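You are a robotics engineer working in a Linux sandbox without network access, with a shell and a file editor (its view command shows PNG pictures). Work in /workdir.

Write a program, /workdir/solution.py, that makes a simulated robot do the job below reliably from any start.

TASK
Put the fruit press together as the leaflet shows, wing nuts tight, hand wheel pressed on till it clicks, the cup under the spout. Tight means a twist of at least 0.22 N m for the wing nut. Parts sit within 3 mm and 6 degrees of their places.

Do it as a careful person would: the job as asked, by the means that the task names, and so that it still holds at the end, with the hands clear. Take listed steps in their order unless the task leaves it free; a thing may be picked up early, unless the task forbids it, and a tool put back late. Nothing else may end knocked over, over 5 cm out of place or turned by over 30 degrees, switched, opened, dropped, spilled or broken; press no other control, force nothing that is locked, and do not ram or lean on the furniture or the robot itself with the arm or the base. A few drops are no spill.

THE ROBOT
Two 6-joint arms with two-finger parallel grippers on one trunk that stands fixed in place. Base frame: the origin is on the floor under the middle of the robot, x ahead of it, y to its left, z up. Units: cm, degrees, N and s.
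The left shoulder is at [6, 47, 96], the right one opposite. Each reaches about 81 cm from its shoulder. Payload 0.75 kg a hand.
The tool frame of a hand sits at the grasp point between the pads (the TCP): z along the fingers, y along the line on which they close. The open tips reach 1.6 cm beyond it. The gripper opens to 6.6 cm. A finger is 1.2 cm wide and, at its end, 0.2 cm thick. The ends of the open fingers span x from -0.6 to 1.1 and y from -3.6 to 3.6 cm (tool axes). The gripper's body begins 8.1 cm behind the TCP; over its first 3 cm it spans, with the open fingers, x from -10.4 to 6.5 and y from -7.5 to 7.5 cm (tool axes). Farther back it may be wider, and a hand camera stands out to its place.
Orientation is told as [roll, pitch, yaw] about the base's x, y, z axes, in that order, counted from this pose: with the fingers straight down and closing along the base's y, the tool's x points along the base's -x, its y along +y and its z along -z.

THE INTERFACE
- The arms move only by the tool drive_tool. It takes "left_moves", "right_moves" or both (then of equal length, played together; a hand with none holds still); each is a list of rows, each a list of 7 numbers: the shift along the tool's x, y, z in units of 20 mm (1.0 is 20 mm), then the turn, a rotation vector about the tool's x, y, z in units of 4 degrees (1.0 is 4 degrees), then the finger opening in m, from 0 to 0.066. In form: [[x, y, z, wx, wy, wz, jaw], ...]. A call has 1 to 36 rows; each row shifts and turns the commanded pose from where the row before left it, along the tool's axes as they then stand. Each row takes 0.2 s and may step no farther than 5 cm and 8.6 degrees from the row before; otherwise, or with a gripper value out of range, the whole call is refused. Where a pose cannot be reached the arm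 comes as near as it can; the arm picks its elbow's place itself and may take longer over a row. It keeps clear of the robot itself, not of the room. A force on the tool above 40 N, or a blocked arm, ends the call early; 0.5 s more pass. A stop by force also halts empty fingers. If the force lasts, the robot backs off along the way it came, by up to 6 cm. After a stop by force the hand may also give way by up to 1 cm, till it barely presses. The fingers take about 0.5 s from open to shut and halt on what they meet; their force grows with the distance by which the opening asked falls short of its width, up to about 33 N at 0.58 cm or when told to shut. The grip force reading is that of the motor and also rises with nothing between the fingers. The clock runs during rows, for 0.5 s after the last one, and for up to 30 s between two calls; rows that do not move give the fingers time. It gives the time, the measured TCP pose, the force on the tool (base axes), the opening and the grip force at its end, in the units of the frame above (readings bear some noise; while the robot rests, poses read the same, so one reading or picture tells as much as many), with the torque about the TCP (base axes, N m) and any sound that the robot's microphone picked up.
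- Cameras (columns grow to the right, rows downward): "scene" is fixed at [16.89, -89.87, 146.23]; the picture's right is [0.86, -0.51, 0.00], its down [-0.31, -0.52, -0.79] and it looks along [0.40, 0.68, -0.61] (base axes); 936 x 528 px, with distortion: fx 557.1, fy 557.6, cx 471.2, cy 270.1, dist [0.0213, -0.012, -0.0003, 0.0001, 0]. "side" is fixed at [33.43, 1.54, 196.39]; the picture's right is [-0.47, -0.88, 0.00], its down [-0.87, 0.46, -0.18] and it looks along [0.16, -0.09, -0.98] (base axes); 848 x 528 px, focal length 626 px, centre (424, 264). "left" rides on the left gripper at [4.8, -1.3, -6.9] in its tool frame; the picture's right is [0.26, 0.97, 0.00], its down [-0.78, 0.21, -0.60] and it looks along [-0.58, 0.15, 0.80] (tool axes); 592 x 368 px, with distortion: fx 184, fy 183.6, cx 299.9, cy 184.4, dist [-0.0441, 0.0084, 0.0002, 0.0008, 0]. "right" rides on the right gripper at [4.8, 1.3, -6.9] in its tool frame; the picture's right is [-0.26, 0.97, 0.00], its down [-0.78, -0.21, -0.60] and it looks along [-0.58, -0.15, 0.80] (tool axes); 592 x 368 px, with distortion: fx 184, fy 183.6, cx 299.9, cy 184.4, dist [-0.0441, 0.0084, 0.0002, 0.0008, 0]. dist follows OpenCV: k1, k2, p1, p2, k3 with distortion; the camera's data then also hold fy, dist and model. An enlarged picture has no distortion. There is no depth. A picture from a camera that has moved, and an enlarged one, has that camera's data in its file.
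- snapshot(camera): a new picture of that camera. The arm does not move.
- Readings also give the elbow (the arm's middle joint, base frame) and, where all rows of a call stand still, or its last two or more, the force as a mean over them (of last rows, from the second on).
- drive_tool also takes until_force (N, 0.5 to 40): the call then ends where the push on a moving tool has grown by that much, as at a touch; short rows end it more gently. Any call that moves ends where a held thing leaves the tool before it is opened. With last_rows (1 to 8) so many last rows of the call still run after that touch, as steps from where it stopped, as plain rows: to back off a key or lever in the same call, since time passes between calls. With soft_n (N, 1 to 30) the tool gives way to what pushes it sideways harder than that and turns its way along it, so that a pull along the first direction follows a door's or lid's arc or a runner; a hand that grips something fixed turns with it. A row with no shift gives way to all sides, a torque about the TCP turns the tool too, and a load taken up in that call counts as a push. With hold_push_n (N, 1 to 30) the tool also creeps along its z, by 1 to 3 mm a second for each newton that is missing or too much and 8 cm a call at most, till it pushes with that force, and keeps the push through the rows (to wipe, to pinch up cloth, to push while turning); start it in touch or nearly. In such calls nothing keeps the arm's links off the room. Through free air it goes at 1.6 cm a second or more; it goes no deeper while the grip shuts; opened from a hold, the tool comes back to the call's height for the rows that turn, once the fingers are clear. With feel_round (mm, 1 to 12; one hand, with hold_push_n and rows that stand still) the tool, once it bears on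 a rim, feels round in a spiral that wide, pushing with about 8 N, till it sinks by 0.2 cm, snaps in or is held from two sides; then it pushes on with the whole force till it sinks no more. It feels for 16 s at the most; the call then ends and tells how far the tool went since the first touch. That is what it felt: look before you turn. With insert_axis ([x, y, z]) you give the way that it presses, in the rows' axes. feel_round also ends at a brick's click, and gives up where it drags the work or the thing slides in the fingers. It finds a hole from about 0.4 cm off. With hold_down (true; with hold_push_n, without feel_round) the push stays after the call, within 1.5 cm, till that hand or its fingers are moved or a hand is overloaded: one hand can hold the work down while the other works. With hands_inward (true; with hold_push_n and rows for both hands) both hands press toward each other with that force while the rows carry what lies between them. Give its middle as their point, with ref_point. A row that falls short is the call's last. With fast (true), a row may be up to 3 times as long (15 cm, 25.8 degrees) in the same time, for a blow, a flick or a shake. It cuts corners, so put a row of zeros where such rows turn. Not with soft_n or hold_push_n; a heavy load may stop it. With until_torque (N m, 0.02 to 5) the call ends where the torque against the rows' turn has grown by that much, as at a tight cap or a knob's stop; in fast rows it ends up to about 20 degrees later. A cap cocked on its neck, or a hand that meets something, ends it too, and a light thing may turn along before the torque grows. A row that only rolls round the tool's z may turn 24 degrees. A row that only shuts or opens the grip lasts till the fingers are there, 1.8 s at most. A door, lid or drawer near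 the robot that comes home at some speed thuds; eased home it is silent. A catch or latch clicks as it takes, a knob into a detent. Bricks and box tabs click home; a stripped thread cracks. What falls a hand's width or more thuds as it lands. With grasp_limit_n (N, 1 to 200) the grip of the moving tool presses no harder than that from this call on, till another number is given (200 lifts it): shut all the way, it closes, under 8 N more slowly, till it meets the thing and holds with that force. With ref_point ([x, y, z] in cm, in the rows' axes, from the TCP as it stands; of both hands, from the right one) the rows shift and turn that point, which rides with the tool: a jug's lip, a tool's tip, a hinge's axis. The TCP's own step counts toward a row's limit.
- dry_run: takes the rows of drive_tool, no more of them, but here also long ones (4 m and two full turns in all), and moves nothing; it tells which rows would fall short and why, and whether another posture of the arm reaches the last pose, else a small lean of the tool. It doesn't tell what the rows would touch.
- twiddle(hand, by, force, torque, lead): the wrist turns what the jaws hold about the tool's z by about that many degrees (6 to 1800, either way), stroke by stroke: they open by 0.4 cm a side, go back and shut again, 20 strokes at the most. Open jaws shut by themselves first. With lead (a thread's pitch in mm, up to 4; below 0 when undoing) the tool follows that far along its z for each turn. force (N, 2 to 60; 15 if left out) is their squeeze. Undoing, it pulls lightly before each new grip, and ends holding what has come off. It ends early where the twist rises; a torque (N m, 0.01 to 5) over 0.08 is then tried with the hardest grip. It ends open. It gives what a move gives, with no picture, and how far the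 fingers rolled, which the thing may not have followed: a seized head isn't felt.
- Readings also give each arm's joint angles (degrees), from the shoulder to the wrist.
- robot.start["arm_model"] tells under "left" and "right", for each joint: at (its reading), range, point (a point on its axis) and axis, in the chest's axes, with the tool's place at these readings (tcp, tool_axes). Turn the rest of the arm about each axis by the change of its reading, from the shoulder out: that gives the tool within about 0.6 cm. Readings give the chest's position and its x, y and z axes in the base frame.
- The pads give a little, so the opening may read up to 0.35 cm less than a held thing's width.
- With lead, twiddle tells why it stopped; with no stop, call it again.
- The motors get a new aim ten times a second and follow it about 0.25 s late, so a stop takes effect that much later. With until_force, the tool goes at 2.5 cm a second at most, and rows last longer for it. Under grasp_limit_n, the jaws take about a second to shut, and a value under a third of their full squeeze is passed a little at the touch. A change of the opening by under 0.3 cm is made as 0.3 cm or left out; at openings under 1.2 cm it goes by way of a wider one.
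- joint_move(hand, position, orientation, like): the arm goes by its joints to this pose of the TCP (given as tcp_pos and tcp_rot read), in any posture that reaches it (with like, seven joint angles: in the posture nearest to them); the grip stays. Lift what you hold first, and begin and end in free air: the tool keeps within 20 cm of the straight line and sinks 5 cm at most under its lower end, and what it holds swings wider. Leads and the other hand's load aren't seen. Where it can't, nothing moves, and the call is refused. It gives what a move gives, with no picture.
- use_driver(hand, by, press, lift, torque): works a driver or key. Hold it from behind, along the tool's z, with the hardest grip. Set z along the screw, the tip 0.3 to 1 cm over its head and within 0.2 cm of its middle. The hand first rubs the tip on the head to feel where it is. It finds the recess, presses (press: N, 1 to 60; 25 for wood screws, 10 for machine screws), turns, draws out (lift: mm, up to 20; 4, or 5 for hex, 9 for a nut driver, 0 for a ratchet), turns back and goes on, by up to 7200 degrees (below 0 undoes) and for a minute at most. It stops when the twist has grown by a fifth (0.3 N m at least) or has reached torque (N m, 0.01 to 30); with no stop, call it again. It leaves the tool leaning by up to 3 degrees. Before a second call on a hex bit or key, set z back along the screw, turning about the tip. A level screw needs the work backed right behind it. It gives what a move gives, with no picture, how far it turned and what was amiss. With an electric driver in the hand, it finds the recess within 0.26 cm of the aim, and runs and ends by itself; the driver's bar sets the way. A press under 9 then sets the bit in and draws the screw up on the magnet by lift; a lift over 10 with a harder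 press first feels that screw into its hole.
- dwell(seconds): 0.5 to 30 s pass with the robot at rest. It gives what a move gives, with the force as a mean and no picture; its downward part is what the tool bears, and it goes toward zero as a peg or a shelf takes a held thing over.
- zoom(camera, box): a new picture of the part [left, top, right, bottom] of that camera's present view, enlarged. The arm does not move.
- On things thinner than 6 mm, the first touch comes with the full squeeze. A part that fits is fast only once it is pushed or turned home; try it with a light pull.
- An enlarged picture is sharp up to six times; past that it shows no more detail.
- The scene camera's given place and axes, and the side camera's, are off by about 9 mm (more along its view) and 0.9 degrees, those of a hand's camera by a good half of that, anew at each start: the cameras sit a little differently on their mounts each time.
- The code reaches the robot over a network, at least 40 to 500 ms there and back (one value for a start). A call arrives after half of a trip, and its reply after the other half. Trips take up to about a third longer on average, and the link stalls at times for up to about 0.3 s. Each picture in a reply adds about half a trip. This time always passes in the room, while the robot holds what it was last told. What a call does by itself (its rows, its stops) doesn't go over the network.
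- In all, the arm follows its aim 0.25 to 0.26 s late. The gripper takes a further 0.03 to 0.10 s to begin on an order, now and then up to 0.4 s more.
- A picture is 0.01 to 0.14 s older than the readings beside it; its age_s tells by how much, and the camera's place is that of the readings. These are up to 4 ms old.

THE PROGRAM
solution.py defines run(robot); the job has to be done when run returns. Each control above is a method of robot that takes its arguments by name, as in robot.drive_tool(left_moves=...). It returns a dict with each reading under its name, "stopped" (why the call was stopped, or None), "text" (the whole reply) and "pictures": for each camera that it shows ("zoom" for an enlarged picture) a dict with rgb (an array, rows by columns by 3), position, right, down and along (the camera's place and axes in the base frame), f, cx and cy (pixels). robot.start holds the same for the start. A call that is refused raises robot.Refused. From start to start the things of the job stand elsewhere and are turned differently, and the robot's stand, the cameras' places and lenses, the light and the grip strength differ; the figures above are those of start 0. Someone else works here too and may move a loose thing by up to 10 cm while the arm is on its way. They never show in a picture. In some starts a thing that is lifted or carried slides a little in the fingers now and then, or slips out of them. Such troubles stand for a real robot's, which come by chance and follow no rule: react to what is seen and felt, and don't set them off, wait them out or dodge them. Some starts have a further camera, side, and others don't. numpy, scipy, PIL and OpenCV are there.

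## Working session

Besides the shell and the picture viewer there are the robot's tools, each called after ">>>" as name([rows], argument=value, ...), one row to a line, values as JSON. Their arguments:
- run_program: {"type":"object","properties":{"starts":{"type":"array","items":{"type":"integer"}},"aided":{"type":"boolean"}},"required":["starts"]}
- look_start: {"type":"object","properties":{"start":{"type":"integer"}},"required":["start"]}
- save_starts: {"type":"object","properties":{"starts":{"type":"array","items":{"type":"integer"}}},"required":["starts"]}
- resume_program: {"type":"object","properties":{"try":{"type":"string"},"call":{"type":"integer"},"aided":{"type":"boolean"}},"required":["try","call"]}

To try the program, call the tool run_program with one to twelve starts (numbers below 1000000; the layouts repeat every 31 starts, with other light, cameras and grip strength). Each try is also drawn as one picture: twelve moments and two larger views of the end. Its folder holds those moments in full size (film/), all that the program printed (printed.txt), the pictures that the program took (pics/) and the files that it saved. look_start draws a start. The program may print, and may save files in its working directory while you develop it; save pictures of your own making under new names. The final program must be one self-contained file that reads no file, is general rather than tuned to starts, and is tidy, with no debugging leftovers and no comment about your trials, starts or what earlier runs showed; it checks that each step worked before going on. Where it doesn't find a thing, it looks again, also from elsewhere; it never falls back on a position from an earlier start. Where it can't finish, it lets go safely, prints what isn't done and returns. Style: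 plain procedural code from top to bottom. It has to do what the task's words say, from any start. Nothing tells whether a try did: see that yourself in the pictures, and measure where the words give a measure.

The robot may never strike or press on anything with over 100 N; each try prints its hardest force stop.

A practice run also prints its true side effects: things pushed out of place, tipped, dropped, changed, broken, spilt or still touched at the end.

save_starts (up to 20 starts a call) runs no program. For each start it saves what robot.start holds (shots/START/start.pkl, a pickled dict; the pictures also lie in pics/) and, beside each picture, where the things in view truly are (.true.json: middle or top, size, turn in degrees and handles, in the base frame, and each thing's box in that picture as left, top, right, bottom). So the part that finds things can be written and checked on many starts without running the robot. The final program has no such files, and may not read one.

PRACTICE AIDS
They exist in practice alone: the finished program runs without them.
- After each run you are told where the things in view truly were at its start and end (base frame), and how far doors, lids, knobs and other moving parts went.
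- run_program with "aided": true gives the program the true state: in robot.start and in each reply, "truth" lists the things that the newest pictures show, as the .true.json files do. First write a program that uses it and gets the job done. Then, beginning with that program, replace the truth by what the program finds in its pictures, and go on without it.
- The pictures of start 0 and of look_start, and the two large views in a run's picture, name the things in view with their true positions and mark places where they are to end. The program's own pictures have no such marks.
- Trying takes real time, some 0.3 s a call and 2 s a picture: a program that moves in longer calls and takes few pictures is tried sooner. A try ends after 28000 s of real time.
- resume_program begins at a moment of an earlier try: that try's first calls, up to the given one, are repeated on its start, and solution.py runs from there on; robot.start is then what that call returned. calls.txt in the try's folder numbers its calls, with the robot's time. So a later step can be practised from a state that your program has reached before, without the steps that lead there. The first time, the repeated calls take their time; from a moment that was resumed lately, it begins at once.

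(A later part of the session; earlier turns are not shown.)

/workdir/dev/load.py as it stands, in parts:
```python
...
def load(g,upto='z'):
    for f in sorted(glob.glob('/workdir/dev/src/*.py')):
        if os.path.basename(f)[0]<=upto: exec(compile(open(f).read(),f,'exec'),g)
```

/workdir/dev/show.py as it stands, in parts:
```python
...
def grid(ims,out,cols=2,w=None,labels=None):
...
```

>>> run_program(starts=[1010,1011,1012,1013,1014,1015,1016,1017,1018,1019], aided=false)

```text
start 1010: the program ran to its end; ended at 1920 s after 1177 calls; force stops 0; side effects: none; picture: runs/059_start1010/film.png
truly, at the start (base frame, cm): oak stave middle [40.4, 32.4, 79.3], turned -90.0 degrees; oak stave middle [40.5, 27.2, 79.3], turned -90.0 degrees; oak stave middle [40.5, 22.0, 79.3], turned -90.0 degrees; oak stave middle [40.5, 16.8, 79.3], turned -90.0 degrees; oak stave middle [40.6, 11.6, 79.3], turned -90.0 degrees; oak stave middle [40.8, -33.1, 79.3], turned -90.0 degrees; oak stave middle [40.9, -38.3, 79.3], turned -90.0 degrees; oak stave middle [40.9, -43.5, 79.3], turned -90.0 degrees; oak stave middle [40.9, -48.7, 79.3], turned -90.0 degrees; oak stave middle [41.0, -53.9, 79.3], turned -90.0 degrees; post sleeve middle [51.7, 4.1, 77.0], turned -151.0 degrees; post sleeve middle [27.5, -23.1, 77.0], turned 180.0 degrees; strainer disc middle [28.5, 34.0, 75.5], turned 156.0 degrees; basket hoop middle [65.4, -42.5, 74.7], turned 171.0 degrees; press yoke middle [52.4, 20.0, 79.3], turned 97.0 degrees; enamel juice cup middle [36.4, -20.2, 75.9], turned -40.0 degrees
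truly, at the end (base frame, cm): oak stave middle [39.7, -8.3, 84.1], turned -108.0 degrees; oak stave middle [39.7, -11.7, 84.1], turned -71.0 degrees; oak stave middle [41.7, -14.6, 84.1], turned 144.0 degrees; oak stave middle [41.7, -5.5, 84.1], turned -144.0 degrees; oak stave middle [45.0, -15.6, 84.1], turned 179.0 degrees; oak stave middle [48.3, -5.5, 84.1], turned -36.0 degrees; oak stave middle [50.4, -8.3, 84.1], turned 109.0 degrees; oak stave middle [48.3, -14.6, 84.1], turned -143.0 degrees; oak stave middle [50.3, -11.8, 84.1], turned 73.0 degrees; oak stave middle [45.0, -4.4, 84.1], turned 0.0 degrees; post sleeve middle [45.0, -0.2, 88.8], turned -134.0 degrees; post sleeve middle [45.0, -19.8, 88.8], turned 176.0 degrees; strainer disc middle [45.1, -10.2, 81.1], turned -131.0 degrees; basket hoop middle [45.1, -10.1, 88.2], turned 169.0 degrees; press yoke middle [45.0, -10.0, 94.9], turned 90.0 degrees; enamel juice cup middle [32.7, -10.2, 76.2], turned -124.0 degrees
a wing nut is tight: 0.70 N m, 9.0 mm down its post
a wing nut is tight: 0.51 N m, 8.9 mm down its post
the hand wheel has clicked
the press is put together

start 1011: the program ran to its end; ended at 2472 s after 1276 calls; force stops 0; side effects: none; picture: runs/059_start1011/film.png
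truly, at the start (base frame, cm): oak stave middle [56.8, 38.5, 79.3], turned -90.0 degrees; oak stave middle [56.8, 33.3, 79.3], turned -90.0 degrees; oak stave middle [56.7, 28.1, 79.3], turned -90.0 degrees; oak stave middle [56.7, 22.9, 79.3], turned -90.0 degrees; oak stave middle [56.7, 17.7, 79.3], turned -90.0 degrees; oak stave middle [59.7, -24.2, 79.3], turned -93.0 degrees; oak stave middle [59.4, -29.4, 79.3], turned -93.0 degrees; oak stave middle [59.1, -34.5, 79.3], turned -93.0 degrees; oak stave middle [58.9, -39.7, 79.3], turned -93.0 degrees; oak stave middle [58.6, -44.9, 79.3], turned -93.0 degrees; post sleeve middle [59.6, 8.2, 77.0], turned 91.0 degrees; post sleeve middle [60.6, -12.8, 77.0], turned -161.0 degrees; strainer disc middle [44.2, 35.2, 75.5], turned -57.0 degrees; basket hoop middle [75.8, -27.0, 74.7], turned -153.0 degrees; press yoke middle [74.1, 12.7, 79.3], turned 71.0 degrees; enamel juice cup middle [49.5, 5.0, 75.9], turned 110.0 degrees
truly, at the end (base frame, cm): oak stave middle [62.6, -0.7, 81.4], turned -131.0 degrees; oak stave middle [70.6, -1.8, 84.1], turned -108.0 degrees; oak stave middle [68.4, 4.7, 84.1], turned -36.0 degrees; oak stave middle [65.0, 5.6, 84.1], turned 0.0 degrees; oak stave middle [61.7, -4.5, 84.1], turned -38.0 degrees; oak stave middle [61.7, 4.5, 84.1], turned -144.0 degrees; oak stave middle [68.2, -4.5, 84.1], turned -144.0 degrees; oak stave middle [65.0, -5.6, 84.1], turned -180.0 degrees; oak stave middle [66.1, 1.0, 81.4], turned -105.0 degrees; oak stave middle [70.3, 1.7, 84.1], turned -72.0 degrees; post sleeve middle [59.6, 8.2, 77.0], turned 91.0 degrees; post sleeve middle [60.6, -12.8, 77.0], turned -161.0 degrees; strainer disc middle [65.1, 0.2, 81.1], turned -132.0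 degrees; basket hoop middle [75.8, -27.0, 74.7], turned -153.0 degrees; press yoke middle [78.5, 8.2, 79.3], turned 70.0 degrees; enamel juice cup middle [71.8, 43.6, 75.9], turned 150.0 degrees
trying again: the stave is not where it was put
trying again: the stave did not go in
trying again: the stave is not where it was put
trying again: the stave did not go in
trying again: the fingers missed the stave
trying again: the stave is not where it was
trying again: no arm can bring the stave to its place
trying again: no arm can bring the stave to its place
trying again: no arm can bring the stave to its place
trying again: no arm can bring the stave to its place
trying again: no arm can bring the stave to its place
trying again: no arm can bring the stave to its place
trying again: no arm can bring the stave to its place
trying again: no arm can bring the stave to its place
trying again: no arm can bring the stave to its place
giving up: the stave could not be put in its place; not done: the staves, the hoop, the left sleeve, the right sleeve, the yoke, the left wing nut, the right wing nut, the hand wheel, the cup

start 1012: the program ran to its end; ended at 2882 s after 1577 calls; force stops 0; side effects: none; picture: runs/059_start1012/film.png
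truly, at the start (base frame, cm): oak stave middle [47.7, 34.1, 79.3], turned -92.0 degrees; oak stave middle [47.5, 28.9, 79.3], turned -92.0 degrees; oak stave middle [47.3, 23.7, 79.3], turned -92.0 degrees; oak stave middle [47.2, 18.5, 79.3], turned -92.0 degrees; oak stave middle [47.0, 13.3, 79.3], turned -92.0 degrees; oak stave middle [45.5, -28.4, 79.3], turned -93.0 degrees; oak stave middle [45.2, -33.6, 79.3], turned -93.0 degrees; oak stave middle [44.9, -38.8, 79.3], turned -93.0 degrees; oak stave middle [44.7, -44.0, 79.3], turned -93.0 degrees; oak stave middle [44.4, -49.1, 79.3], turned -93.0 degrees; post sleeve middle [44.6, -1.5, 77.0], turned -97.0 degrees; post sleeve middle [54.5, -23.0, 77.0], turned 30.0 degrees; strainer disc middle [33.4, 29.4, 75.5], turned 124.0 degrees; basket hoop middle [71.2, -37.7, 74.7], turned 133.0 degrees; press yoke middle [59.7, 9.4, 79.3], turned 94.0 degrees; enamel juice cup middle [32.2, -0.7, 75.9], turned -2.0 degrees
truly, at the end (base frame, cm): oak stave middle [64.5, 44.0, 78.5], turned 180.0 degrees; oak stave middle [47.4, 28.9, 79.3], turned -92.0 degrees; oak stave middle [47.2, 23.7, 79.3], turned -91.0 degrees; oak stave middle [47.1, 18.5, 79.3], turned -91.0 degrees; oak stave middle [47.0, 13.3, 79.3], turned -91.0 degrees; oak stave middle [53.4, -5.3, 84.1], turned -36.0 degrees; oak stave middle [50.3, -5.4, 82.7], turned 179.0 degrees; oak stave middle [53.3, -14.6, 84.1], turned -144.0 degrees; oak stave middle [55.3, -11.7, 84.1], turned 72.0 degrees; oak stave middle [55.5, -8.2, 84.1], turned -72.0 degrees; post sleeve middle [44.6, -1.5, 77.0], turned -97.0 degrees; post sleeve middle [54.5, -23.0, 77.0], turned 30.0 degrees; strainer disc middle [50.0, -10.3, 81.1], turned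 145.0 degrees; basket hoop middle [71.2, -37.7, 74.7], turned 133.0 degrees; press yoke middle [59.7, 9.4, 79.3], turned 94.0 degrees; enamel juice cup middle [32.2, -0.7, 75.9], turned -2.0 degrees
trying again: the stave is not where it was put
trying again: the stave did not go in
trying again: the stave is not where it was
trying again: the stave did not go in
trying again: the stave did not go in
trying again: the stave did not go in
trying again: the stave did not go in
trying again: the stave did not go in
trying again: the stave did not go in
trying again: the stave did not go in
trying again: the stave did not go in
giving up: the stave could not be put in its place; not done: the staves, the hoop, the left sleeve, the right sleeve, the yoke, the left wing nut, the right wing nut, the hand wheel, the cup

start 1013: the program ran to its end; ended at 2331 s after 1236 calls; force stops 1, the hardest at 40 N; side effects: none; picture: runs/059_start1013/film.png
truly, at the start (base frame, cm): oak stave middle [40.6, 32.5, 79.3], turned -89.0 degrees; oak stave middle [40.7, 27.3, 79.3], turned -89.0 degrees; oak stave middle [40.7, 22.1, 79.3], turned -89.0 degrees; oak stave middle [40.8, 16.9, 79.3], turned -89.0 degrees; oak stave middle [40.9, 11.7, 79.3], turned -89.0 degrees; oak stave middle [42.3, -32.5, 79.3], turned -99.0 degrees; oak stave middle [41.5, -37.6, 79.3], turned -99.0 degrees; oak stave middle [40.7, -42.7, 79.3], turned -99.0 degrees; oak stave middle [40.0, -47.9, 79.3], turned -99.0 degrees; oak stave middle [39.2, -53.0, 79.3], turned -99.0 degrees; post sleeve middle [32.1, 17.1, 77.0], turned -142.0 degrees; post sleeve middle [61.5, -18.8, 77.0], turned -145.0 degrees; strainer disc middle [27.6, 26.8, 75.5], turned -13.0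 degrees; basket hoop middle [61.2, -44.4, 74.7], turned 46.0 degrees; press yoke middle [58.7, 27.8, 79.3], turned 177.0 degrees; enamel juice cup middle [37.8, -24.5, 75.9], turned -117.0 degrees
truly, at the end (base frame, cm): oak stave middle [39.7, -8.2, 84.1], turned 72.0 degrees; oak stave middle [41.7, -14.5, 84.1], turned 145.0 degrees; oak stave middle [41.7, -5.5, 84.1], turned -144.0 degrees; oak stave middle [39.7, -11.7, 84.1], turned -72.0 degrees; oak stave middle [45.0, -15.6, 84.1], turned 179.0 degrees; oak stave middle [48.3, -5.5, 84.1], turned -36.0 degrees; oak stave middle [45.0, -4.4, 84.1], turned 180.0 degrees; oak stave middle [50.3, -11.8, 84.1], turned -107.0 degrees; oak stave middle [48.2, -14.5, 84.1], turned -144.0 degrees; oak stave middle [50.3, -8.3, 84.1], turned -73.0 degrees; post sleeve middle [45.0, -19.8, 88.8], turned -159.0 degrees; post sleeve middle [45.0, -0.2, 88.8], turned -134.0 degrees; strainer disc middle [45.1, -10.2, 81.1], turned 73.0 degrees; basket hoop middle [44.9, -10.0, 88.2], turned 68.0 degrees; press yoke middle [45.0, -10.1, 94.9], turned 90.0 degrees; enamel juice cup middle [32.7, -10.0, 76.2], turned -166.0 degrees
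a wing nut is tight: 0.51 N m, 9.0 mm down its post
a wing nut is tight: 0.70 N m, 9.0 mm down its post
the hand wheel has clicked
the press is put together

start 1014: the program ran to its end; ended at 2188 s after 1099 calls; force stops 1, the hardest at 40 N; side effects: none; picture: runs/059_start1014/film.png
truly, at the start (base frame, cm): oak stave middle [45.2, 40.3, 79.3], turned -87.0 degrees; oak stave middle [45.5, 35.1, 79.3], turned -87.0 degrees; oak stave middle [45.8, 29.9, 79.3], turned -87.0 degrees; oak stave middle [46.0, 24.8, 79.3], turned -87.0 degrees; oak stave middle [46.3, 19.6, 79.3], turned -87.0 degrees; oak stave middle [46.0, -19.6, 79.3], turned -90.0 degrees; oak stave middle [46.0, -24.8, 79.3], turned -90.0 degrees; oak stave middle [46.0, -30.0, 79.3], turned -90.0 degrees; oak stave middle [46.0, -35.2, 79.3], turned -90.0 degrees; oak stave middle [46.0, -40.4, 79.3], turned -90.0 degrees; post sleeve middle [53.5, 21.0, 77.0], turned 60.0 degrees; post sleeve middle [62.7, -10.6, 77.0], turned 109.0 degrees; strainer disc middle [30.2, 50.6, 75.5], turned 35.0 degrees; basket hoop middle [59.5, -25.9, 74.7], turned 9.0 degrees; press yoke middle [58.0, 41.9, 79.3], turned 101.0 degrees; enamel juice cup middle [35.5, 12.4, 75.9], turned -19.0 degrees
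truly, at the end (base frame, cm): oak stave middle [55.3, 1.8, 84.1], turned 108.0 degrees; oak stave middle [50.0, 5.6, 84.1], turned -1.0 degrees; oak stave middle [48.9, 1.0, 81.4], turned 158.0 degrees; oak stave middle [53.3, -4.6, 84.1], turned -144.0 degrees; oak stave middle [36.7, -23.4, 75.2], turned 42.0 degrees; oak stave middle [46.7, -4.5, 84.1], turned 144.0 degrees; oak stave middle [46.7, 4.5, 84.1], turned -144.0 degrees; oak stave middle [50.0, -5.8, 84.1], turned -180.0 degrees; oak stave middle [55.4, -1.7, 84.1], turned 71.0 degrees; oak stave middle [53.3, 4.6, 84.1], turned -36.0 degrees; post sleeve middle [53.5, 21.0, 77.0], turned 60.0 degrees; post sleeve middle [62.7, -10.6, 77.0], turned 109.0 degrees; strainer disc middle [50.2, -0.1, 81.1], turned -144.0 degrees; basket hoop middle [59.5, -25.9, 74.7], turned 9.0 degrees; press yoke middle [58.0, 41.9, 79.3], turned 101.0 degrees; enamel juice cup middle [35.5, 12.4, 75.9], turned -19.0 degrees
trying again: the stave is not where it was put
trying again: the stave is not where it was put
trying again: the fingers did not get round the stave
trying again: the fingers did not get round the stave
trying again: the fingers did not get round the stave
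trying again: the fingers did not get round the stave
trying again: the fingers did not get round the stave
trying again: the arm met something on its way
trying again: the fingers did not get round the stave
trying again: the fingers did not get round the stave
trying again: the fingers did not get round the stave
trying again: the fingers did not get round the stave
trying again: no arm can bring the stave to its place
giving up: the stave could not be put in its place; not done: the staves, the hoop, the left sleeve, the right sleeve, the yoke, the left wing nut, the right wing nut, the hand wheel, the cup

start 1015: the program ran to its end; ended at 2216 s after 1258 calls; force stops 3, the hardest at 40 N; side effects: none; picture: runs/059_start1015/film.png
truly, at the start (base frame, cm): oak stave middle [45.1, 37.3, 79.3], turned -83.0 degrees; oak stave middle [45.7, 32.1, 79.3], turned -83.0 degrees; oak stave middle [46.3, 26.9, 79.3], turned -83.0 degrees; oak stave middle [46.9, 21.8, 79.3], turned -83.0 degrees; oak stave middle [47.5, 16.6, 79.3], turned -83.0 degrees; oak stave middle [45.6, -25.5, 79.3], turned -91.0 degrees; oak stave middle [45.5, -30.7, 79.3], turned -91.0 degrees; oak stave middle [45.5, -35.9, 79.3], turned -91.0 degrees; oak stave middle [45.4, -41.1, 79.3], turned -91.0 degrees; oak stave middle [45.4, -46.3, 79.3], turned -91.0 degrees; post sleeve middle [34.2, 27.3, 77.0], turned -96.0 degrees; post sleeve middle [58.3, -20.3, 77.0], turned 105.0 degrees; strainer disc middle [65.2, 32.1, 75.5], turned -97.0 degrees; basket hoop middle [64.3, -45.2, 74.7], turned 150.0 degrees; press yoke middle [60.2, 5.6, 79.3], turned -102.0 degrees; enamel juice cup middle [32.9, 0.1, 75.9], turned -1.0 degrees
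truly, at the end (base frame, cm): oak stave middle [50.0, 0.6, 84.1], turned 0.0 degrees; oak stave middle [46.7, -0.4, 84.1], turned -144.0 degrees; oak stave middle [46.7, -9.5, 84.1], turned -36.0 degrees; oak stave middle [44.7, -3.2, 84.1], turned -108.0 degrees; oak stave middle [44.7, -6.7, 84.1], turned -72.0 degrees; oak stave middle [55.3, -6.7, 84.1], turned 70.0 degrees; oak stave middle [53.3, -9.5, 84.1], turned -144.0 degrees; oak stave middle [50.0, -10.6, 84.1], turned -180.0 degrees; oak stave middle [55.3, -3.2, 84.1], turned -72.0 degrees; post sleeve middle [50.0, 4.9, 88.8], turned -91.0 degrees; post sleeve middle [50.0, -14.8, 88.8], turned 130.0 degrees; strainer disc middle [50.1, -5.1, 81.1], turned -24.0 degrees; basket hoop middle [50.1, -5.0, 88.2], turned -117.0 degrees; press yoke middle [50.0, -5.1, 94.9], turned -90.0 degrees; enamel juice cup middle [37.8, -5.0, 76.2], turned 14.0 degrees; wing nut middle [50.0, -14.8, 94.3], turned -163.0 degrees
trying again: the arm met something on its way
trying again: the arm met something on its way
trying again: the arm met something on its way
a wing nut is tight: 0.70 N m, 9.1 mm down its post
a wing nut is tight: 0.42 N m, 9.4 mm down its post
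trying again: the wheel is not where it was
the hand wheel has clicked
the press is put together

start 1016: the program ran to its end; ended at 1988 s after 1184 calls; force stops 0; side effects: none; picture: runs/059_start1016/film.png
truly, at the start (base frame, cm): oak stave middle [46.8, 39.7, 79.3], turned -73.0 degrees; oak stave middle [48.3, 34.7, 79.3], turned -73.0 degrees; oak stave middle [49.9, 29.7, 79.3], turned -73.0 degrees; oak stave middle [51.4, 24.8, 79.3], turned -73.0 degrees; oak stave middle [52.9, 19.8, 79.3], turned -73.0 degrees; oak stave middle [42.9, -14.9, 79.3], turned -92.0 degrees; oak stave middle [42.7, -20.1, 79.3], turned -92.0 degrees; oak stave middle [42.5, -25.3, 79.3], turned -92.0 degrees; oak stave middle [42.3, -30.5, 79.3], turned -92.0 degrees; oak stave middle [42.1, -35.7, 79.3], turned -92.0 degrees; post sleeve middle [30.7, 30.0, 77.0], turned 165.0 degrees; post sleeve middle [29.5, 10.5, 77.0], turned -160.0 degrees; strainer disc middle [36.2, 45.9, 75.5], turned 2.0 degrees; basket hoop middle [56.7, -22.1, 74.7], turned -113.0 degrees; press yoke middle [67.0, 37.6, 79.3], turned -68.0 degrees; enamel juice cup middle [33.4, 22.0, 75.9], turned 28.0 degrees
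truly, at the end (base frame, cm): oak stave middle [44.7, -1.7, 84.1], turned -72.0 degrees; oak stave middle [50.0, 5.6, 84.1], turned -179.0 degrees; oak stave middle [53.3, -4.5, 84.1], turned -146.0 degrees; oak stave middle [46.7, -4.5, 84.1], turned -36.0 degrees; oak stave middle [53.3, 4.6, 84.1], turned -36.0 degrees; oak stave middle [46.8, 4.6, 84.1], turned -144.0 degrees; oak stave middle [55.3, -1.7, 84.1], turned 71.0 degrees; oak stave middle [50.0, -5.6, 84.1], turned 0.0 degrees; oak stave middle [44.7, 1.7, 84.1], turned -108.0 degrees; oak stave middle [55.3, 1.8, 84.1], turned -72.0 degrees; post sleeve middle [50.0, -9.8, 88.8], turned -2.0 degrees; post sleeve middle [50.0, 9.8, 88.8], turned -103.0 degrees; strainer disc middle [50.1, 0.0, 81.1], turned -6.0 degrees; basket hoop middle [50.0, 0.0, 88.2], turned -100.0 degrees; press yoke middle [50.1, 0.0, 94.9], turned -90.0 degrees; enamel juice cup middle [37.8, 0.1, 76.2], turned -64.0 degrees
a wing nut is tight: 0.70 N m, 9.3 mm down its post
trying again: the nut is not where it was
trying again: the nut has shifted
a wing nut is tight: 0.70 N m, 8.6 mm down its post
the hand wheel has clicked
the press is put together

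start 1017: the program ran to its end; ended at 1849 s after 1003 calls; force stops 0; side effects: none; picture: runs/059_start1017/film.png
truly, at the start (base frame, cm): oak stave middle [41.2, 31.4, 79.3], turned -88.0 degrees; oak stave middle [41.3, 26.2, 79.3], turned -88.0 degrees; oak stave middle [41.5, 21.1, 79.3], turned -88.0 degrees; oak stave middle [41.7, 15.9, 79.3], turned -88.0 degrees; oak stave middle [41.8, 10.7, 79.3], turned -88.0 degrees; oak stave middle [49.4, -27.3, 79.3], turned -92.0 degrees; oak stave middle [49.3, -32.5, 79.3], turned -92.0 degrees; oak stave middle [49.1, -37.7, 79.3], turned -92.0 degrees; oak stave middle [49.0, -42.9, 79.3], turned -92.0 degrees; oak stave middle [48.8, -48.1, 79.3], turned -92.0 degrees; post sleeve middle [39.0, -15.5, 77.0], turned 102.0 degrees; post sleeve middle [42.1, -24.3, 77.0], turned -77.0 degrees; strainer disc middle [53.6, 35.0, 75.5], turned -78.0 degrees; basket hoop middle [63.9, -32.3, 74.7], turned -173.0 degrees; press yoke middle [63.0, 5.1, 79.3], turned -90.0 degrees; enamel juice cup middle [52.7, 7.1, 75.9], turned -102.0 degrees
truly, at the end (base frame, cm): oak stave middle [51.7, -14.5, 84.1], turned -37.0 degrees; oak stave middle [49.7, -8.3, 84.1], turned -108.0 degrees; oak stave middle [49.7, -11.8, 84.1], turned -72.0 degrees; oak stave middle [51.7, -5.5, 84.1], turned -144.0 degrees; oak stave middle [55.0, -4.4, 84.1], turned -180.0 degrees; oak stave middle [58.3, -5.4, 84.1], turned -36.0 degrees; oak stave middle [55.0, -15.6, 84.1], turned -180.0 degrees; oak stave middle [58.3, -14.6, 84.1], turned -144.0 degrees; oak stave middle [60.3, -8.3, 84.1], turned -72.0 degrees; oak stave middle [60.3, -11.7, 84.1], turned 73.0 degrees; post sleeve middle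 [55.1, -0.2, 88.8], turned 111.0 degrees; post sleeve middle [55.0, -19.8, 88.8], turned -89.0 degrees; strainer disc middle [55.1, -10.0, 81.1], turned -151.0 degrees; basket hoop middle [55.0, -10.1, 88.2], turned -70.0 degrees; press yoke middle [55.0, -10.1, 94.9], turned -90.0 degrees; enamel juice cup middle [52.7, 7.1, 75.9], turned -102.0 degrees
a wing nut is tight: 0.66 N m, 9.1 mm down its post
trying again: no arm can bring the nut to its place
trying again: no arm can bring the nut to its place
trying again: no arm can bring the nut to its place
trying again: no arm can bring the nut to its place
trying again: no arm can bring the nut to its place
trying again: no arm can bring the nut to its place
trying again: no arm can bring the nut to its place
trying again: no arm can bring the nut to its place
trying again: no arm can bring the nut to its place
trying again: no arm can bring the nut to its place
trying again: no arm can bring the nut to its place
giving up: the nut could not be put in its place; not done: the right wing nut, the hand wheel, the cup

start 1018: the program ran to its end; ended at 2865 s after 1401 calls; force stops 0; side effects: none; picture: runs/059_start1018/film.png
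truly, at the start (base frame, cm): oak stave middle [53.3, 36.8, 79.3], turned -91.0 degrees; oak stave middle [53.2, 31.6, 79.3], turned -91.0 degrees; oak stave middle [53.1, 26.4, 79.3], turned -91.0 degrees; oak stave middle [53.0, 21.2, 79.3], turned -91.0 degrees; oak stave middle [52.8, 16.0, 79.3], turned -91.0 degrees; oak stave middle [55.6, -24.0, 79.3], turned -97.0 degrees; oak stave middle [54.9, -29.2, 79.3], turned -97.0 degrees; oak stave middle [54.3, -34.3, 79.3], turned -97.0 degrees; oak stave middle [53.6, -39.5, 79.3], turned -97.0 degrees; oak stave middle [53.0, -44.6, 79.3], turned -97.0 degrees; post sleeve middle [45.1, 21.9, 77.0], turned -61.0 degrees; post sleeve middle [71.6, -42.9, 77.0], turned -66.0 degrees; strainer disc middle [41.3, 13.6, 75.5], turned 1.0 degrees; basket hoop middle [69.0, -30.4, 74.7], turned -88.0 degrees; press yoke middle [68.5, 12.4, 79.3], turned 74.0 degrees; enamel juice cup middle [38.9, -0.9, 75.9], turned -56.0 degrees
truly, at the end (base frame, cm): oak stave middle [60.0, 0.6, 84.1], turned 0.0 degrees; oak stave middle [56.7, -0.5, 84.1], turned -145.0 degrees; oak stave middle [56.7, -9.5, 84.1], turned -36.0 degrees; oak stave middle [54.7, -6.7, 84.1], turned -72.0 degrees; oak stave middle [54.7, -3.2, 84.1], turned -107.0 degrees; oak stave middle [63.3, -9.5, 84.1], turned -144.0 degrees; oak stave middle [60.0, -10.6, 84.1], turned 179.0 degrees; oak stave middle [65.3, -3.3, 84.1], turned -71.0 degrees; oak stave middle [63.3, -0.5, 84.1], turned -36.0 degrees; post sleeve middle [60.0, 4.8, 88.8], turned -90.0 degrees; post sleeve middle [60.0, -14.9, 88.8], turned -31.0 degrees; strainer disc middle [60.2, -5.0, 81.1], turned -61.0 degrees; basket hoop middle [59.9, -5.0, 88.2], turned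 -102.0 degrees; press yoke middle [60.1, -5.0, 94.9], turned 90.0 degrees; enamel juice cup middle [47.7, -5.1, 76.2], turned -75.0 degrees; wing nut middle [60.0, -14.8, 94.3], turned 128.0 degrees
trying again: the stave did not go in
a wing nut is tight: 0.45 N m, 9.1 mm down its post
a wing nut is tight: 0.51 N m, 8.8 mm down its post
the hand wheel has clicked
the press is put together

start 1019: the program ran to its end; ended at 1273 s after 675 calls; force stops 0; side effects: none; picture: runs/059_start1019/film.png
truly, at the start (base frame, cm): oak stave middle [48.9, 32.7, 79.3], turned -78.0 degrees; oak stave middle [50.0, 27.6, 79.3], turned -78.0 degrees; oak stave middle [51.1, 22.5, 79.3], turned -78.0 degrees; oak stave middle [52.2, 17.4, 79.3], turned -78.0 degrees; oak stave middle [53.4, 12.4, 79.3], turned -78.0 degrees; oak stave middle [51.0, -29.6, 79.3], turned -90.0 degrees; oak stave middle [51.0, -34.8, 79.3], turned -90.0 degrees; oak stave middle [51.0, -40.0, 79.3], turned -90.0 degrees; oak stave middle [51.0, -45.2, 79.3], turned -90.0 degrees; oak stave middle [51.0, -50.4, 79.3], turned -90.0 degrees; post sleeve middle [40.1, 1.2, 77.0], turned -147.0 degrees; post sleeve middle [54.9, -58.2, 77.0], turned 118.0 degrees; strainer disc middle [37.6, 35.9, 75.5], turned -117.0 degrees; basket hoop middle [74.3, -39.1, 74.7], turned 103.0 degrees; press yoke middle [64.3, 7.3, 79.3], turned -86.0 degrees; enamel juice cup middle [32.2, -13.1, 75.9], turned 125.0 degrees
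truly, at the end (base frame, cm): oak stave middle [51.7, -5.5, 84.1], turned -142.0 degrees; oak stave middle [51.7, -14.6, 84.1], turned -37.0 degrees; oak stave middle [49.6, -8.2, 84.1], turned -108.0 degrees; oak stave middle [55.0, -15.6, 84.1], turned 180.0 degrees; oak stave middle [49.6, -11.8, 84.1], turned -72.0 degrees; oak stave middle [58.3, -5.5, 84.1], turned -36.0 degrees; oak stave middle [60.3, -8.3, 84.1], turned -72.0 degrees; oak stave middle [60.4, -11.7, 84.1], turned -108.0 degrees; oak stave middle [58.3, -14.6, 84.1], turned -144.0 degrees; oak stave middle [55.0, -4.5, 84.1], turned 180.0 degrees; post sleeve middle [40.1, 1.2, 77.0], turned -147.0 degrees; post sleeve middle [54.9, -58.2, 77.0], turned 118.0 degrees; strainer disc middle [55.2, -10.0, 81.1], turned 177.0 degrees; basket hoop middle [81.3, -37.8, 74.7], turned 103.0 degrees; press yoke middle [64.3, 7.3, 79.3], turned -86.0 degrees; enamel juice cup middle [32.2, -13.1, 75.9], turned 125.0 degrees
trying again: the stave did not go in
trying again: the hoop is not where it was
trying again: no arm can bring the hoop to its place
trying again: no arm can bring the hoop to its place
trying again: no arm can bring the hoop to its place
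trying again: no arm can bring the hoop to its place
trying again: no arm can bring the hoop to its place
trying again: no arm can bring the hoop to its place
trying again: no arm can bring the hoop to its place
trying again: no arm can bring the hoop to its place
trying again: no arm can bring the hoop to its place
trying again: no arm can bring the hoop to its place
giving up: the hoop could not be put in its place; not done: the hoop, the left sleeve, the right sleeve, the yoke, the left wing nut, the right wing nut, the hand wheel, the cup
```

```bash
cd /workdir/runs; ls -d 059*; ls 059_start1011 059_start1011/film; ls 059_start1011/pics | wc -l; ls 059_start1011/pics | head -8; head -5 059_start1011/calls.txt | cut -c1-300; du -sh 059*; df -h /workdir | tail -1
```

```text
059_start1010
059_start1011
059_start1012
059_start1013
059_start1014
059_start1015
059_start1016
059_start1017
059_start1018
059_start1019
059_start1011:
calls.txt
film
film.png
pics
printed.txt
solution.py

059_start1011/film:
00_0s.png
01_88s.png
02_236s.png
03_462s.png
04_740s.png
05_977s.png
06_1400s.png
07_1820s.png
08_2033s.png
09_2253s.png
10_2374s.png
11_2472s.png
958
000_left.json
000_left.png
000_right.json
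000_right.png
000_scene.json
000_scene.png
000_side.json
000_side.png
1 1.2 s joint_move
2 2.4 s joint_move
3 3.6 s joint_move
4 4.9 s joint_move
5 5.0 s snapshot
135M	059_start1010
230M	059_start1011
217M	059_start1012
141M	059_start1013
203M	059_start1014
129M	059_start1015
127M	059_start1016
144M	059_start1017
171M	059_start1018
109M	059_start1019
/dev/vda        252G  7.9G   74G  10% /
```

View /workdir/runs/059_start1011/film.png

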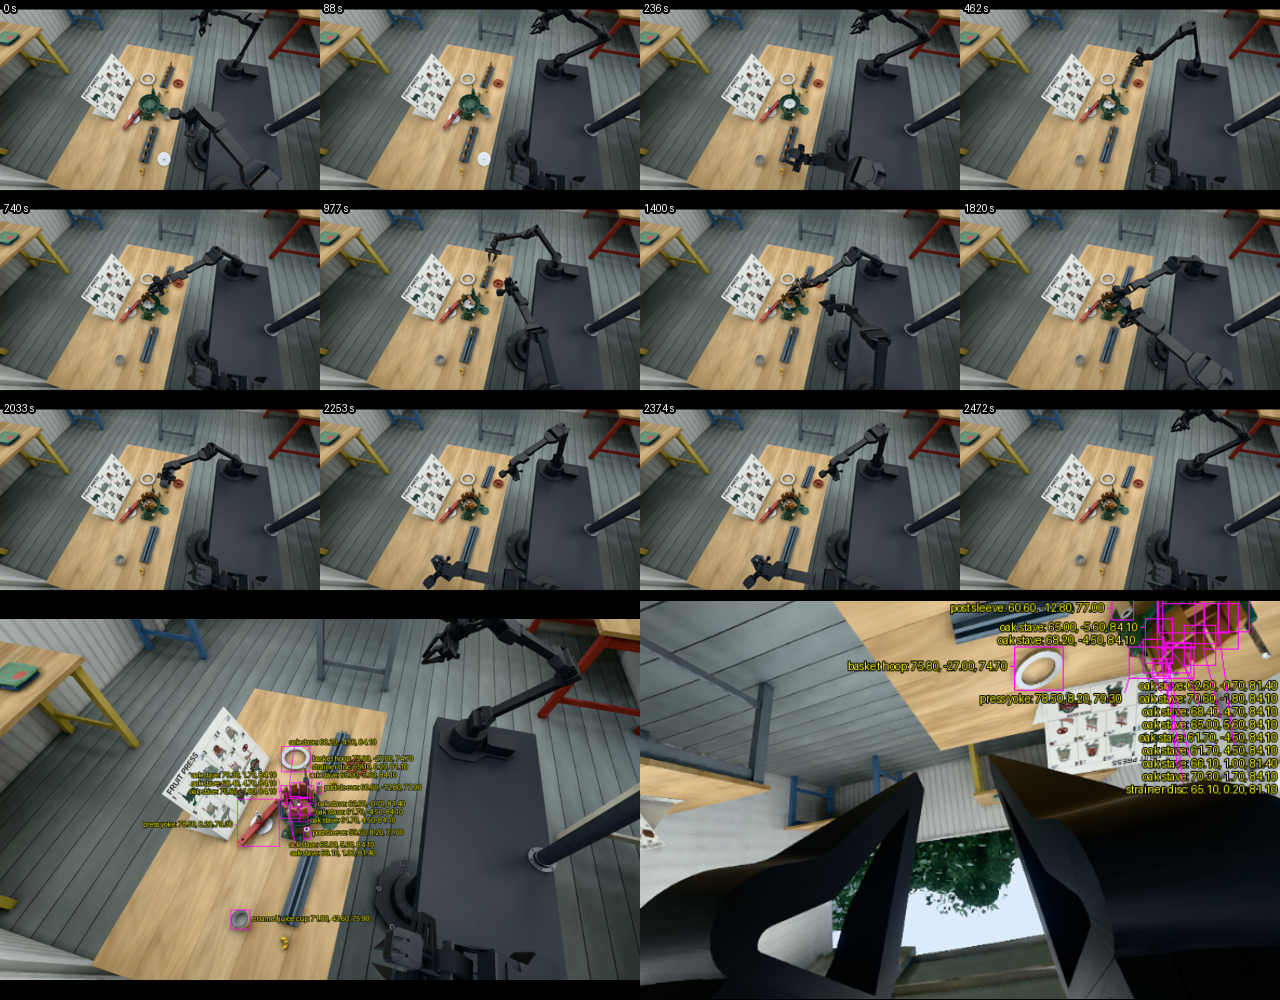

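```bash
cd /workdir/runs/059_start1011; ls pics | grep png | tr '\n' ' ' | cut -c1-2500; echo; cat pics/$(ls pics | grep zoom.json | head -1); echo; sed -n 100,130p calls.txt; cat /workdir/dev/show.py
```

```text
000_left.png 000_right.png 000_scene.png 000_side.png 005_scene.png 006_side.png 008_right.png 010_right.png 013_right.png 015_right.png 019_left.png 021_left.png 023_left.png 026_left.png 028_zoom.png 030_zoom.png 031_zoom.png 033_zoom.png 034_zoom.png 035_zoom.png 037_zoom.png 038_zoom.png 039_zoom.png 041_zoom.png 042_zoom.png 043_zoom.png 044_zoom.png 045_zoom.png 047_zoom.png 048_zoom.png 050_zoom.png 051_zoom.png 052_zoom.png 053_zoom.png 055_zoom.png 056_zoom.png 057_zoom.png 059_zoom.png 060_zoom.png 061_zoom.png 062_zoom.png 063_scene.png 064_side.png 069_zoom.png 073_zoom.png 079_zoom.png 083_zoom.png 091_zoom.png 092_zoom.png 093_scene.png 094_side.png 1000_zoom.png 1003_zoom.png 1008_zoom.png 100_zoom.png 1011_zoom.png 1017_zoom.png 1018_zoom.png 1028_zoom.png 1029_zoom.png 1030_zoom.png 1031_zoom.png 1032_scene.png 1033_side.png 1037_zoom.png 1040_zoom.png 1045_zoom.png 1049_zoom.png 104_zoom.png 1055_zoom.png 1056_zoom.png 1072_zoom.png 1073_zoom.png 1076_zoom.png 1090_zoom.png 1091_zoom.png 1092_zoom.png 1093_scene.png 1094_side.png 1099_zoom.png 1103_zoom.png 1108_zoom.png 110_zoom.png 1112_zoom.png 1117_zoom.png 1118_zoom.png 1119_zoom.png 1120_zoom.png 1127_zoom.png 1128_zoom.png 1129_zoom.png 1132_zoom.png 1133_zoom.png 1134_zoom.png 1135_zoom.png 1144_zoom.png 1145_zoom.png 1146_zoom.png 1147_zoom.png 1148_scene.png 1149_side.png 114_zoom.png 1155_zoom.png 1158_zoom.png 1169_scene.png 1170_side.png 1171_zoom.png 1172_zoom.png 1173_zoom.png 1177_zoom.png 1178_zoom.png 1182_zoom.png 1183_zoom.png 1184_scene.png 1185_side.png 1186_zoom.png 1187_zoom.png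 1188_zoom.png 1189_zoom.png 1190_zoom.png 1193_zoom.png 1194_zoom.png 1197_zoom.png 1198_zoom.png 1199_zoom.png 119_zoom.png 1200_zoom.png 1201_zoom.png 1204_zoom.png 1205_zoom.png 1208_zoom.png 1209_zoom.png 120_zoom.png 1210_zoom.png 1213_zoom.png 1214_zoom.png 1215_zoom.png 1216_zoom.png 1217_zoom.png 1218_zoom.png 1219_zoom.png 121_zoom.png 1220_zoom.png 1221_zoom.png 1222_zoom.png 1223_zoom.png 1224_zoom.png 1225_zoom.png 1226_zoom.png 1227_zoom.png 1228_zoom.png 1231_scene.png 1232_side.png 1234_right.png 1236_right.png 1238_right.png 1240_right.png 1243_left.png 1245_left.png 1247_left.png 1249_left.png 1251_zoom.png 1252_zoom.png 1253_zoom.png 1254_zoom.png 1257_zoom.png 1258_zoom.png 1259_zoom.png 1260_zoom.png 1261_zoom.png 1264_zoom.png 1265_zoom.png 1266_zoom.png 1267_zoom.png 1270_zoom.png 1271_zoom.png 1272_zoom.png 1273_zoom.png 1274_zoom.png 1277_zoom.png 1278_zoom.png 1279_

{"position": [41.25, 53.96, 179.41], "right": [-0.9683, -0.2498, 0.0], "down": [-0.2156, 0.8358, -0.5049], "along": [0.1261, -0.4889, -0.8632], "f": 1644.3, "cx": 601.0, "cy": -200.4, "age_s": 0.035}
100 177.7 s zoom
101 177.9 s zoom
102 178.1 s zoom
103 180.8 s drive_tool
104 183.2 s drive_tool
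105 185.7 s drive_tool
106 188.1 s drive_tool
107 190.5 s drive_tool
108 192.9 s drive_tool
109 193.9 s drive_tool
110 195.2 s drive_tool
111 196.2 s drive_tool
112 198.0 s drive_tool
113 200.5 s drive_tool
114 201.5 s drive_tool
115 201.6 s zoom
116 201.8 s zoom
117 201.9 s zoom
118 202.1 s zoom
119 211.2 s snapshot
120 211.4 s snapshot
121 217.1 s drive_tool
122 218.3 s drive_tool
123 223.3 s drive_tool
124 228.1 s drive_tool
125 229.1 s drive_tool
126 229.2 s zoom
127 231.0 s drive_tool
128 233.4 s drive_tool
129 235.9 s drive_tool
130 236.0 s zoom
import numpy as np,cv2
def grid(ims,out,cols=2,w=None,labels=None):
    if w: ims=[cv2.resize(i,(w,int(i.shape[0]*w/i.shape[1])),interpolation=cv2.INTER_AREA if w<i.shape[1] else cv2.INTER_CUBIC) for i in ims]
    H=max(i.shape[0] for i in ims);W=max(i.shape[1] for i in ims);rows=(len(ims)+cols-1)//cols
    M=np.zeros((rows*H,cols*W,3),np.uint8)
    for k,i in enumerate(ims):
        M[k//cols*H:k//cols*H+i.shape[0],k%cols*W:k%cols*W+i.shape[1]]=i
        cv2.putText(M,str(labels[k] if labels else k),(k%cols*W+4,k//cols*H+16),0,0.5,(255,0,255),1)
    cv2.imwrite(out,M[...,::-1])
```

```bash
cd /workdir/dev; cat > pm.py <<'E'
# montage of an unaided run's pictures:  pm.py run lo hi [kinds] [cols] [w]
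import sys,glob,re,json,cv2,numpy as np
from show import grid
run=glob.glob('/workdir/runs/'+sys.argv[1]+'*')[-1];lo,hi=int(sys.argv[2]),int(sys.argv[3])
kinds=sys.argv[4].split(',') if len(sys.argv)>4 and sys.argv[4]!='all' else None
cols=int(sys.argv[5]) if len(sys.argv)>5 else 4;w=int(sys.argv[6]) if len(sys.argv)>6 else 400
F=sorted((int(re.match(r'\d+',f.split('/')[-1]).group()),f) for f in glob.glob(run+'/pics/*.png'))
F=[(n,f) for n,f in F if lo<=n<=hi and (not kinds or any(k in f.split('/')[-1] for k in kinds))]
ims=[]
for n,f in F:
    im=cv2.imread(f)[...,::-1]
    if len(sys.argv)>7:
        j=json.load(open(f[:-3]+'json'));p=np.array(eval(sys.argv[7]),float)-j['position']
        z=p@j['along'];u=j['cx']+j['f']*(p@j['right'])/z;v=j['cy']+j['f']*(p@j['down'])/z;r=j['f']*float(sys.argv[8])/z
        im=cv2.resize(cv2.getRectSubPix(np.ascontiguousarray(im),(int(2*r),int(2*r)),(u,v)),(w,w),interpolation=cv2.INTER_CUBIC)
    ims.append(im)
grid(ims,'/workdir/pics/m.jpg',cols,w,[n for n,f in F]);print(len(F))
E
cat /workdir/runs/059_start1011/pics/063_scene.json; python pm.py 059_start1011 90 1200 side 6 220 "[65,0,82]" 14
```

```text
{"position": [41.25, 53.96, 179.41], "right": [-0.9683, -0.2498, 0.0], "down": [-0.2156, 0.8358, -0.5049], "along": [0.1261, -0.4889, -0.8632], "f": 432.8, "cx": 471.2, "cy": 270.1, "fy": 433.2, "dist": [0.0213, -0.012, -0.0003, 0.0001, 0], "model": "radial", "age_s": 0.034}17
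```

View /workdir/pics/m.jpg

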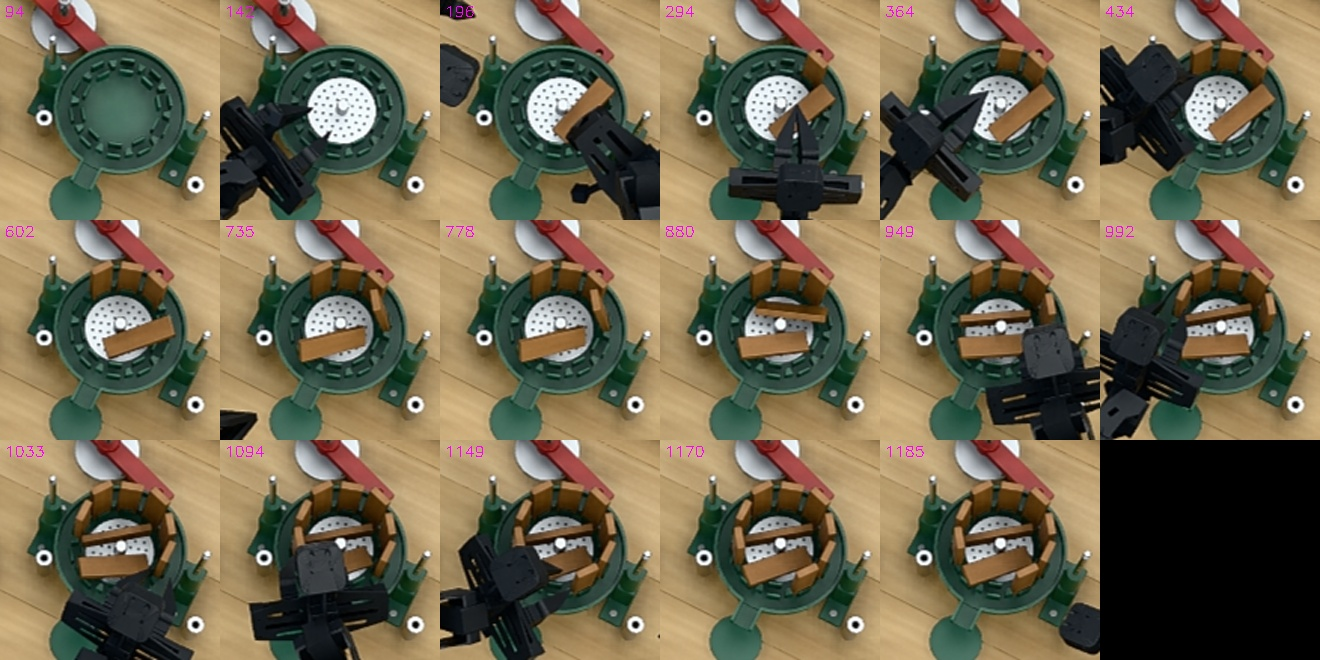

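```bash
cd /workdir/dev; python pm.py 059_start1011 143 195 zoom 3 530
```

```text
13
```

View /workdir/pics/m.jpg

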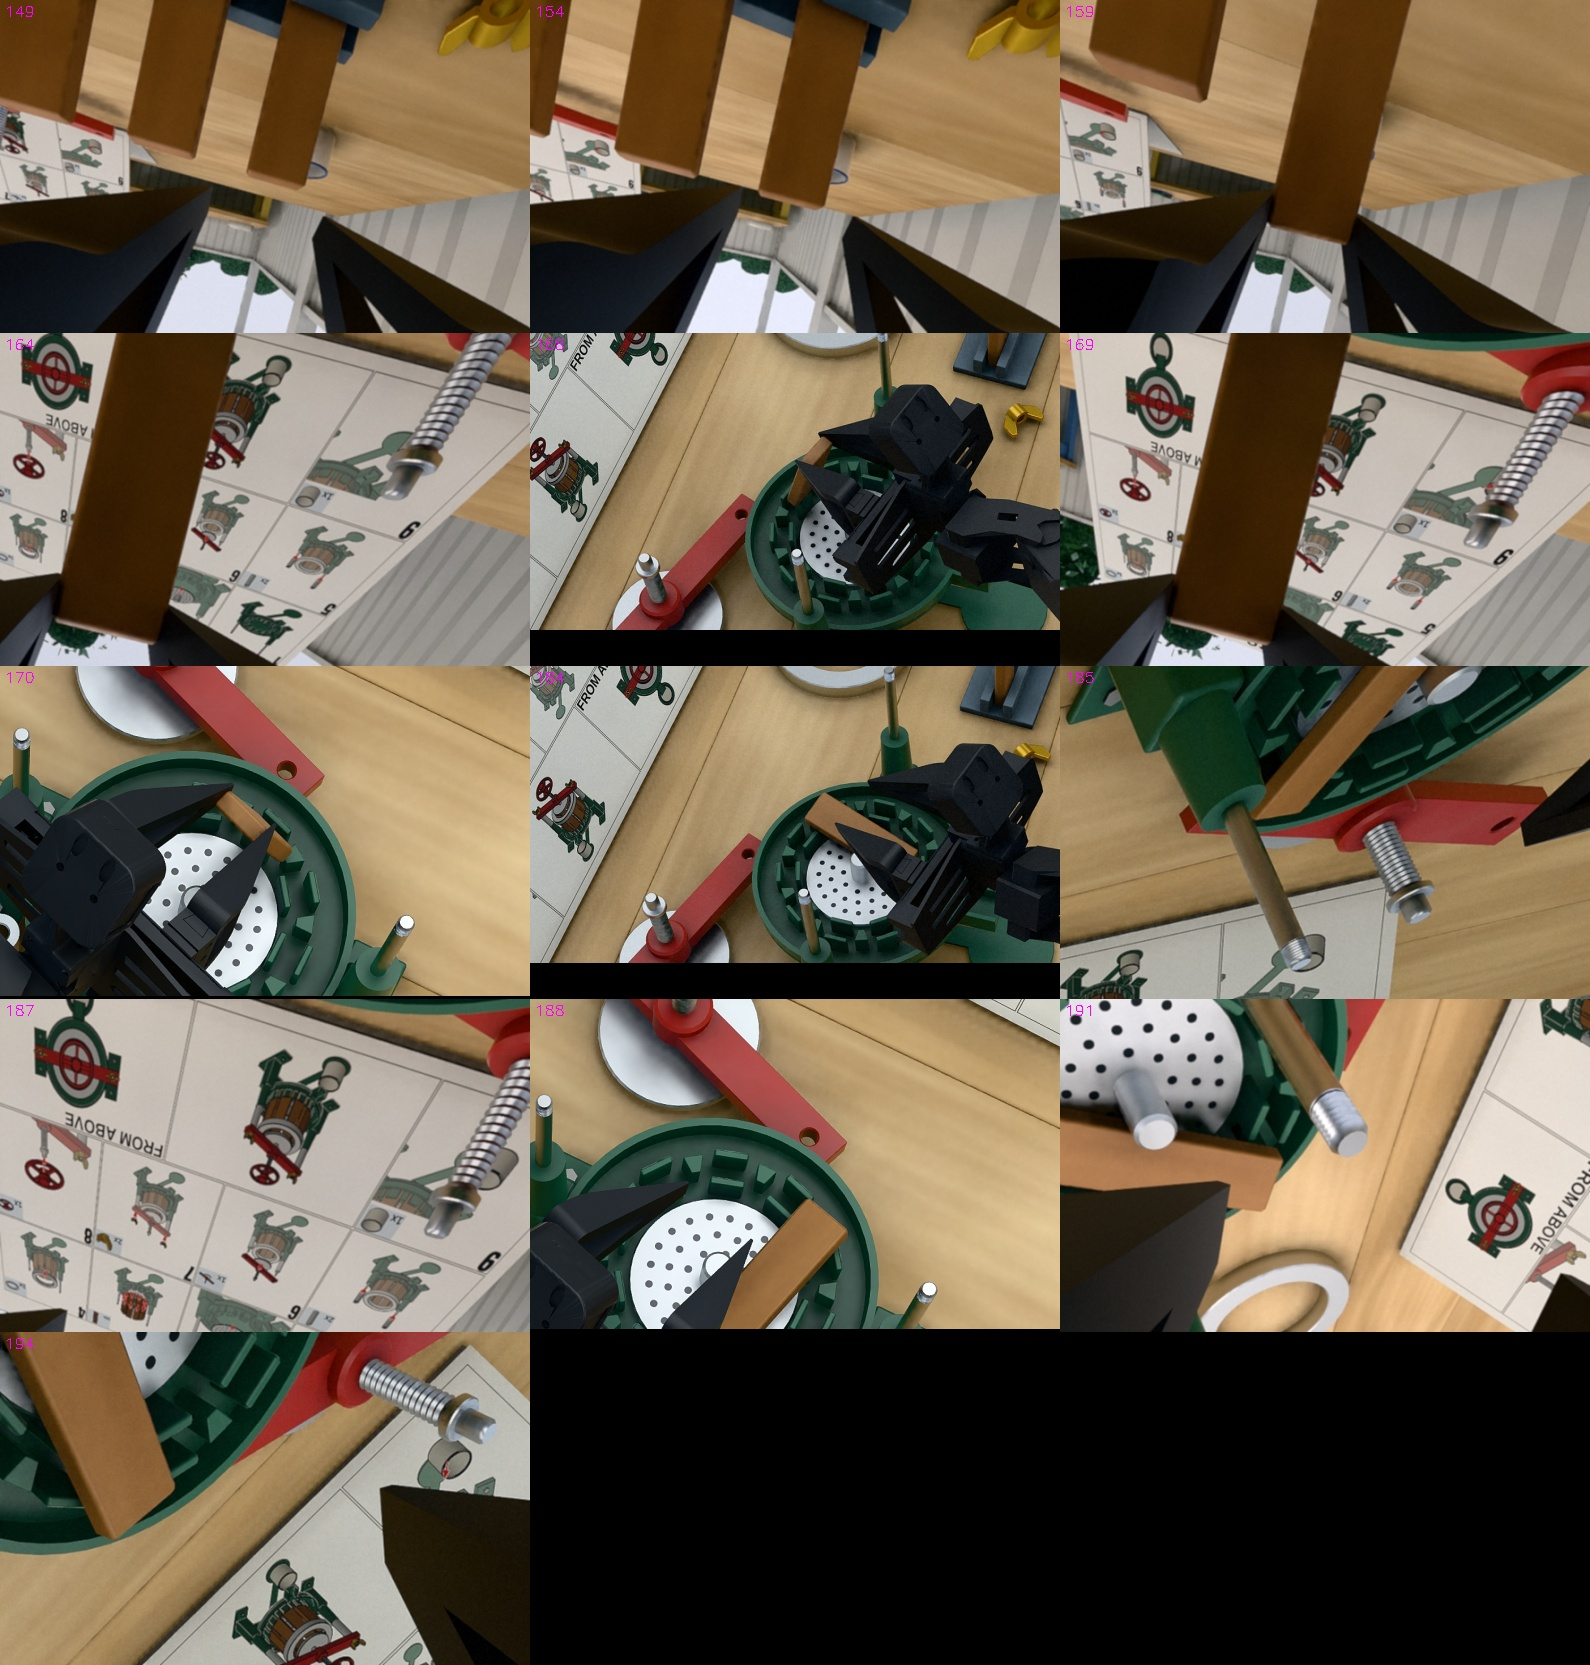

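```bash
cd /workdir/dev; ls ../runs/059_start1012/pics | grep -c side.png; ls ../runs/059_start1014/pics | grep -c side.png; python pm.py 059_start1012 60 1600 scene 8 170 "[50,-10,82]" 14; cp ../pics/m.jpg ../pics/a.jpg; python pm.py 059_start1014 60 1600 scene 8 170 "[50,0,82]" 14; python - <<'E'
import cv2,numpy as np
cv2.imwrite('/workdir/pics/m.jpg',np.vstack([cv2.imread('/workdir/pics/a.jpg'),np.zeros((20,1360,3),np.uint8),cv2.imread('/workdir/pics/m.jpg')]))
E
```

```text
19
26
17
24
```

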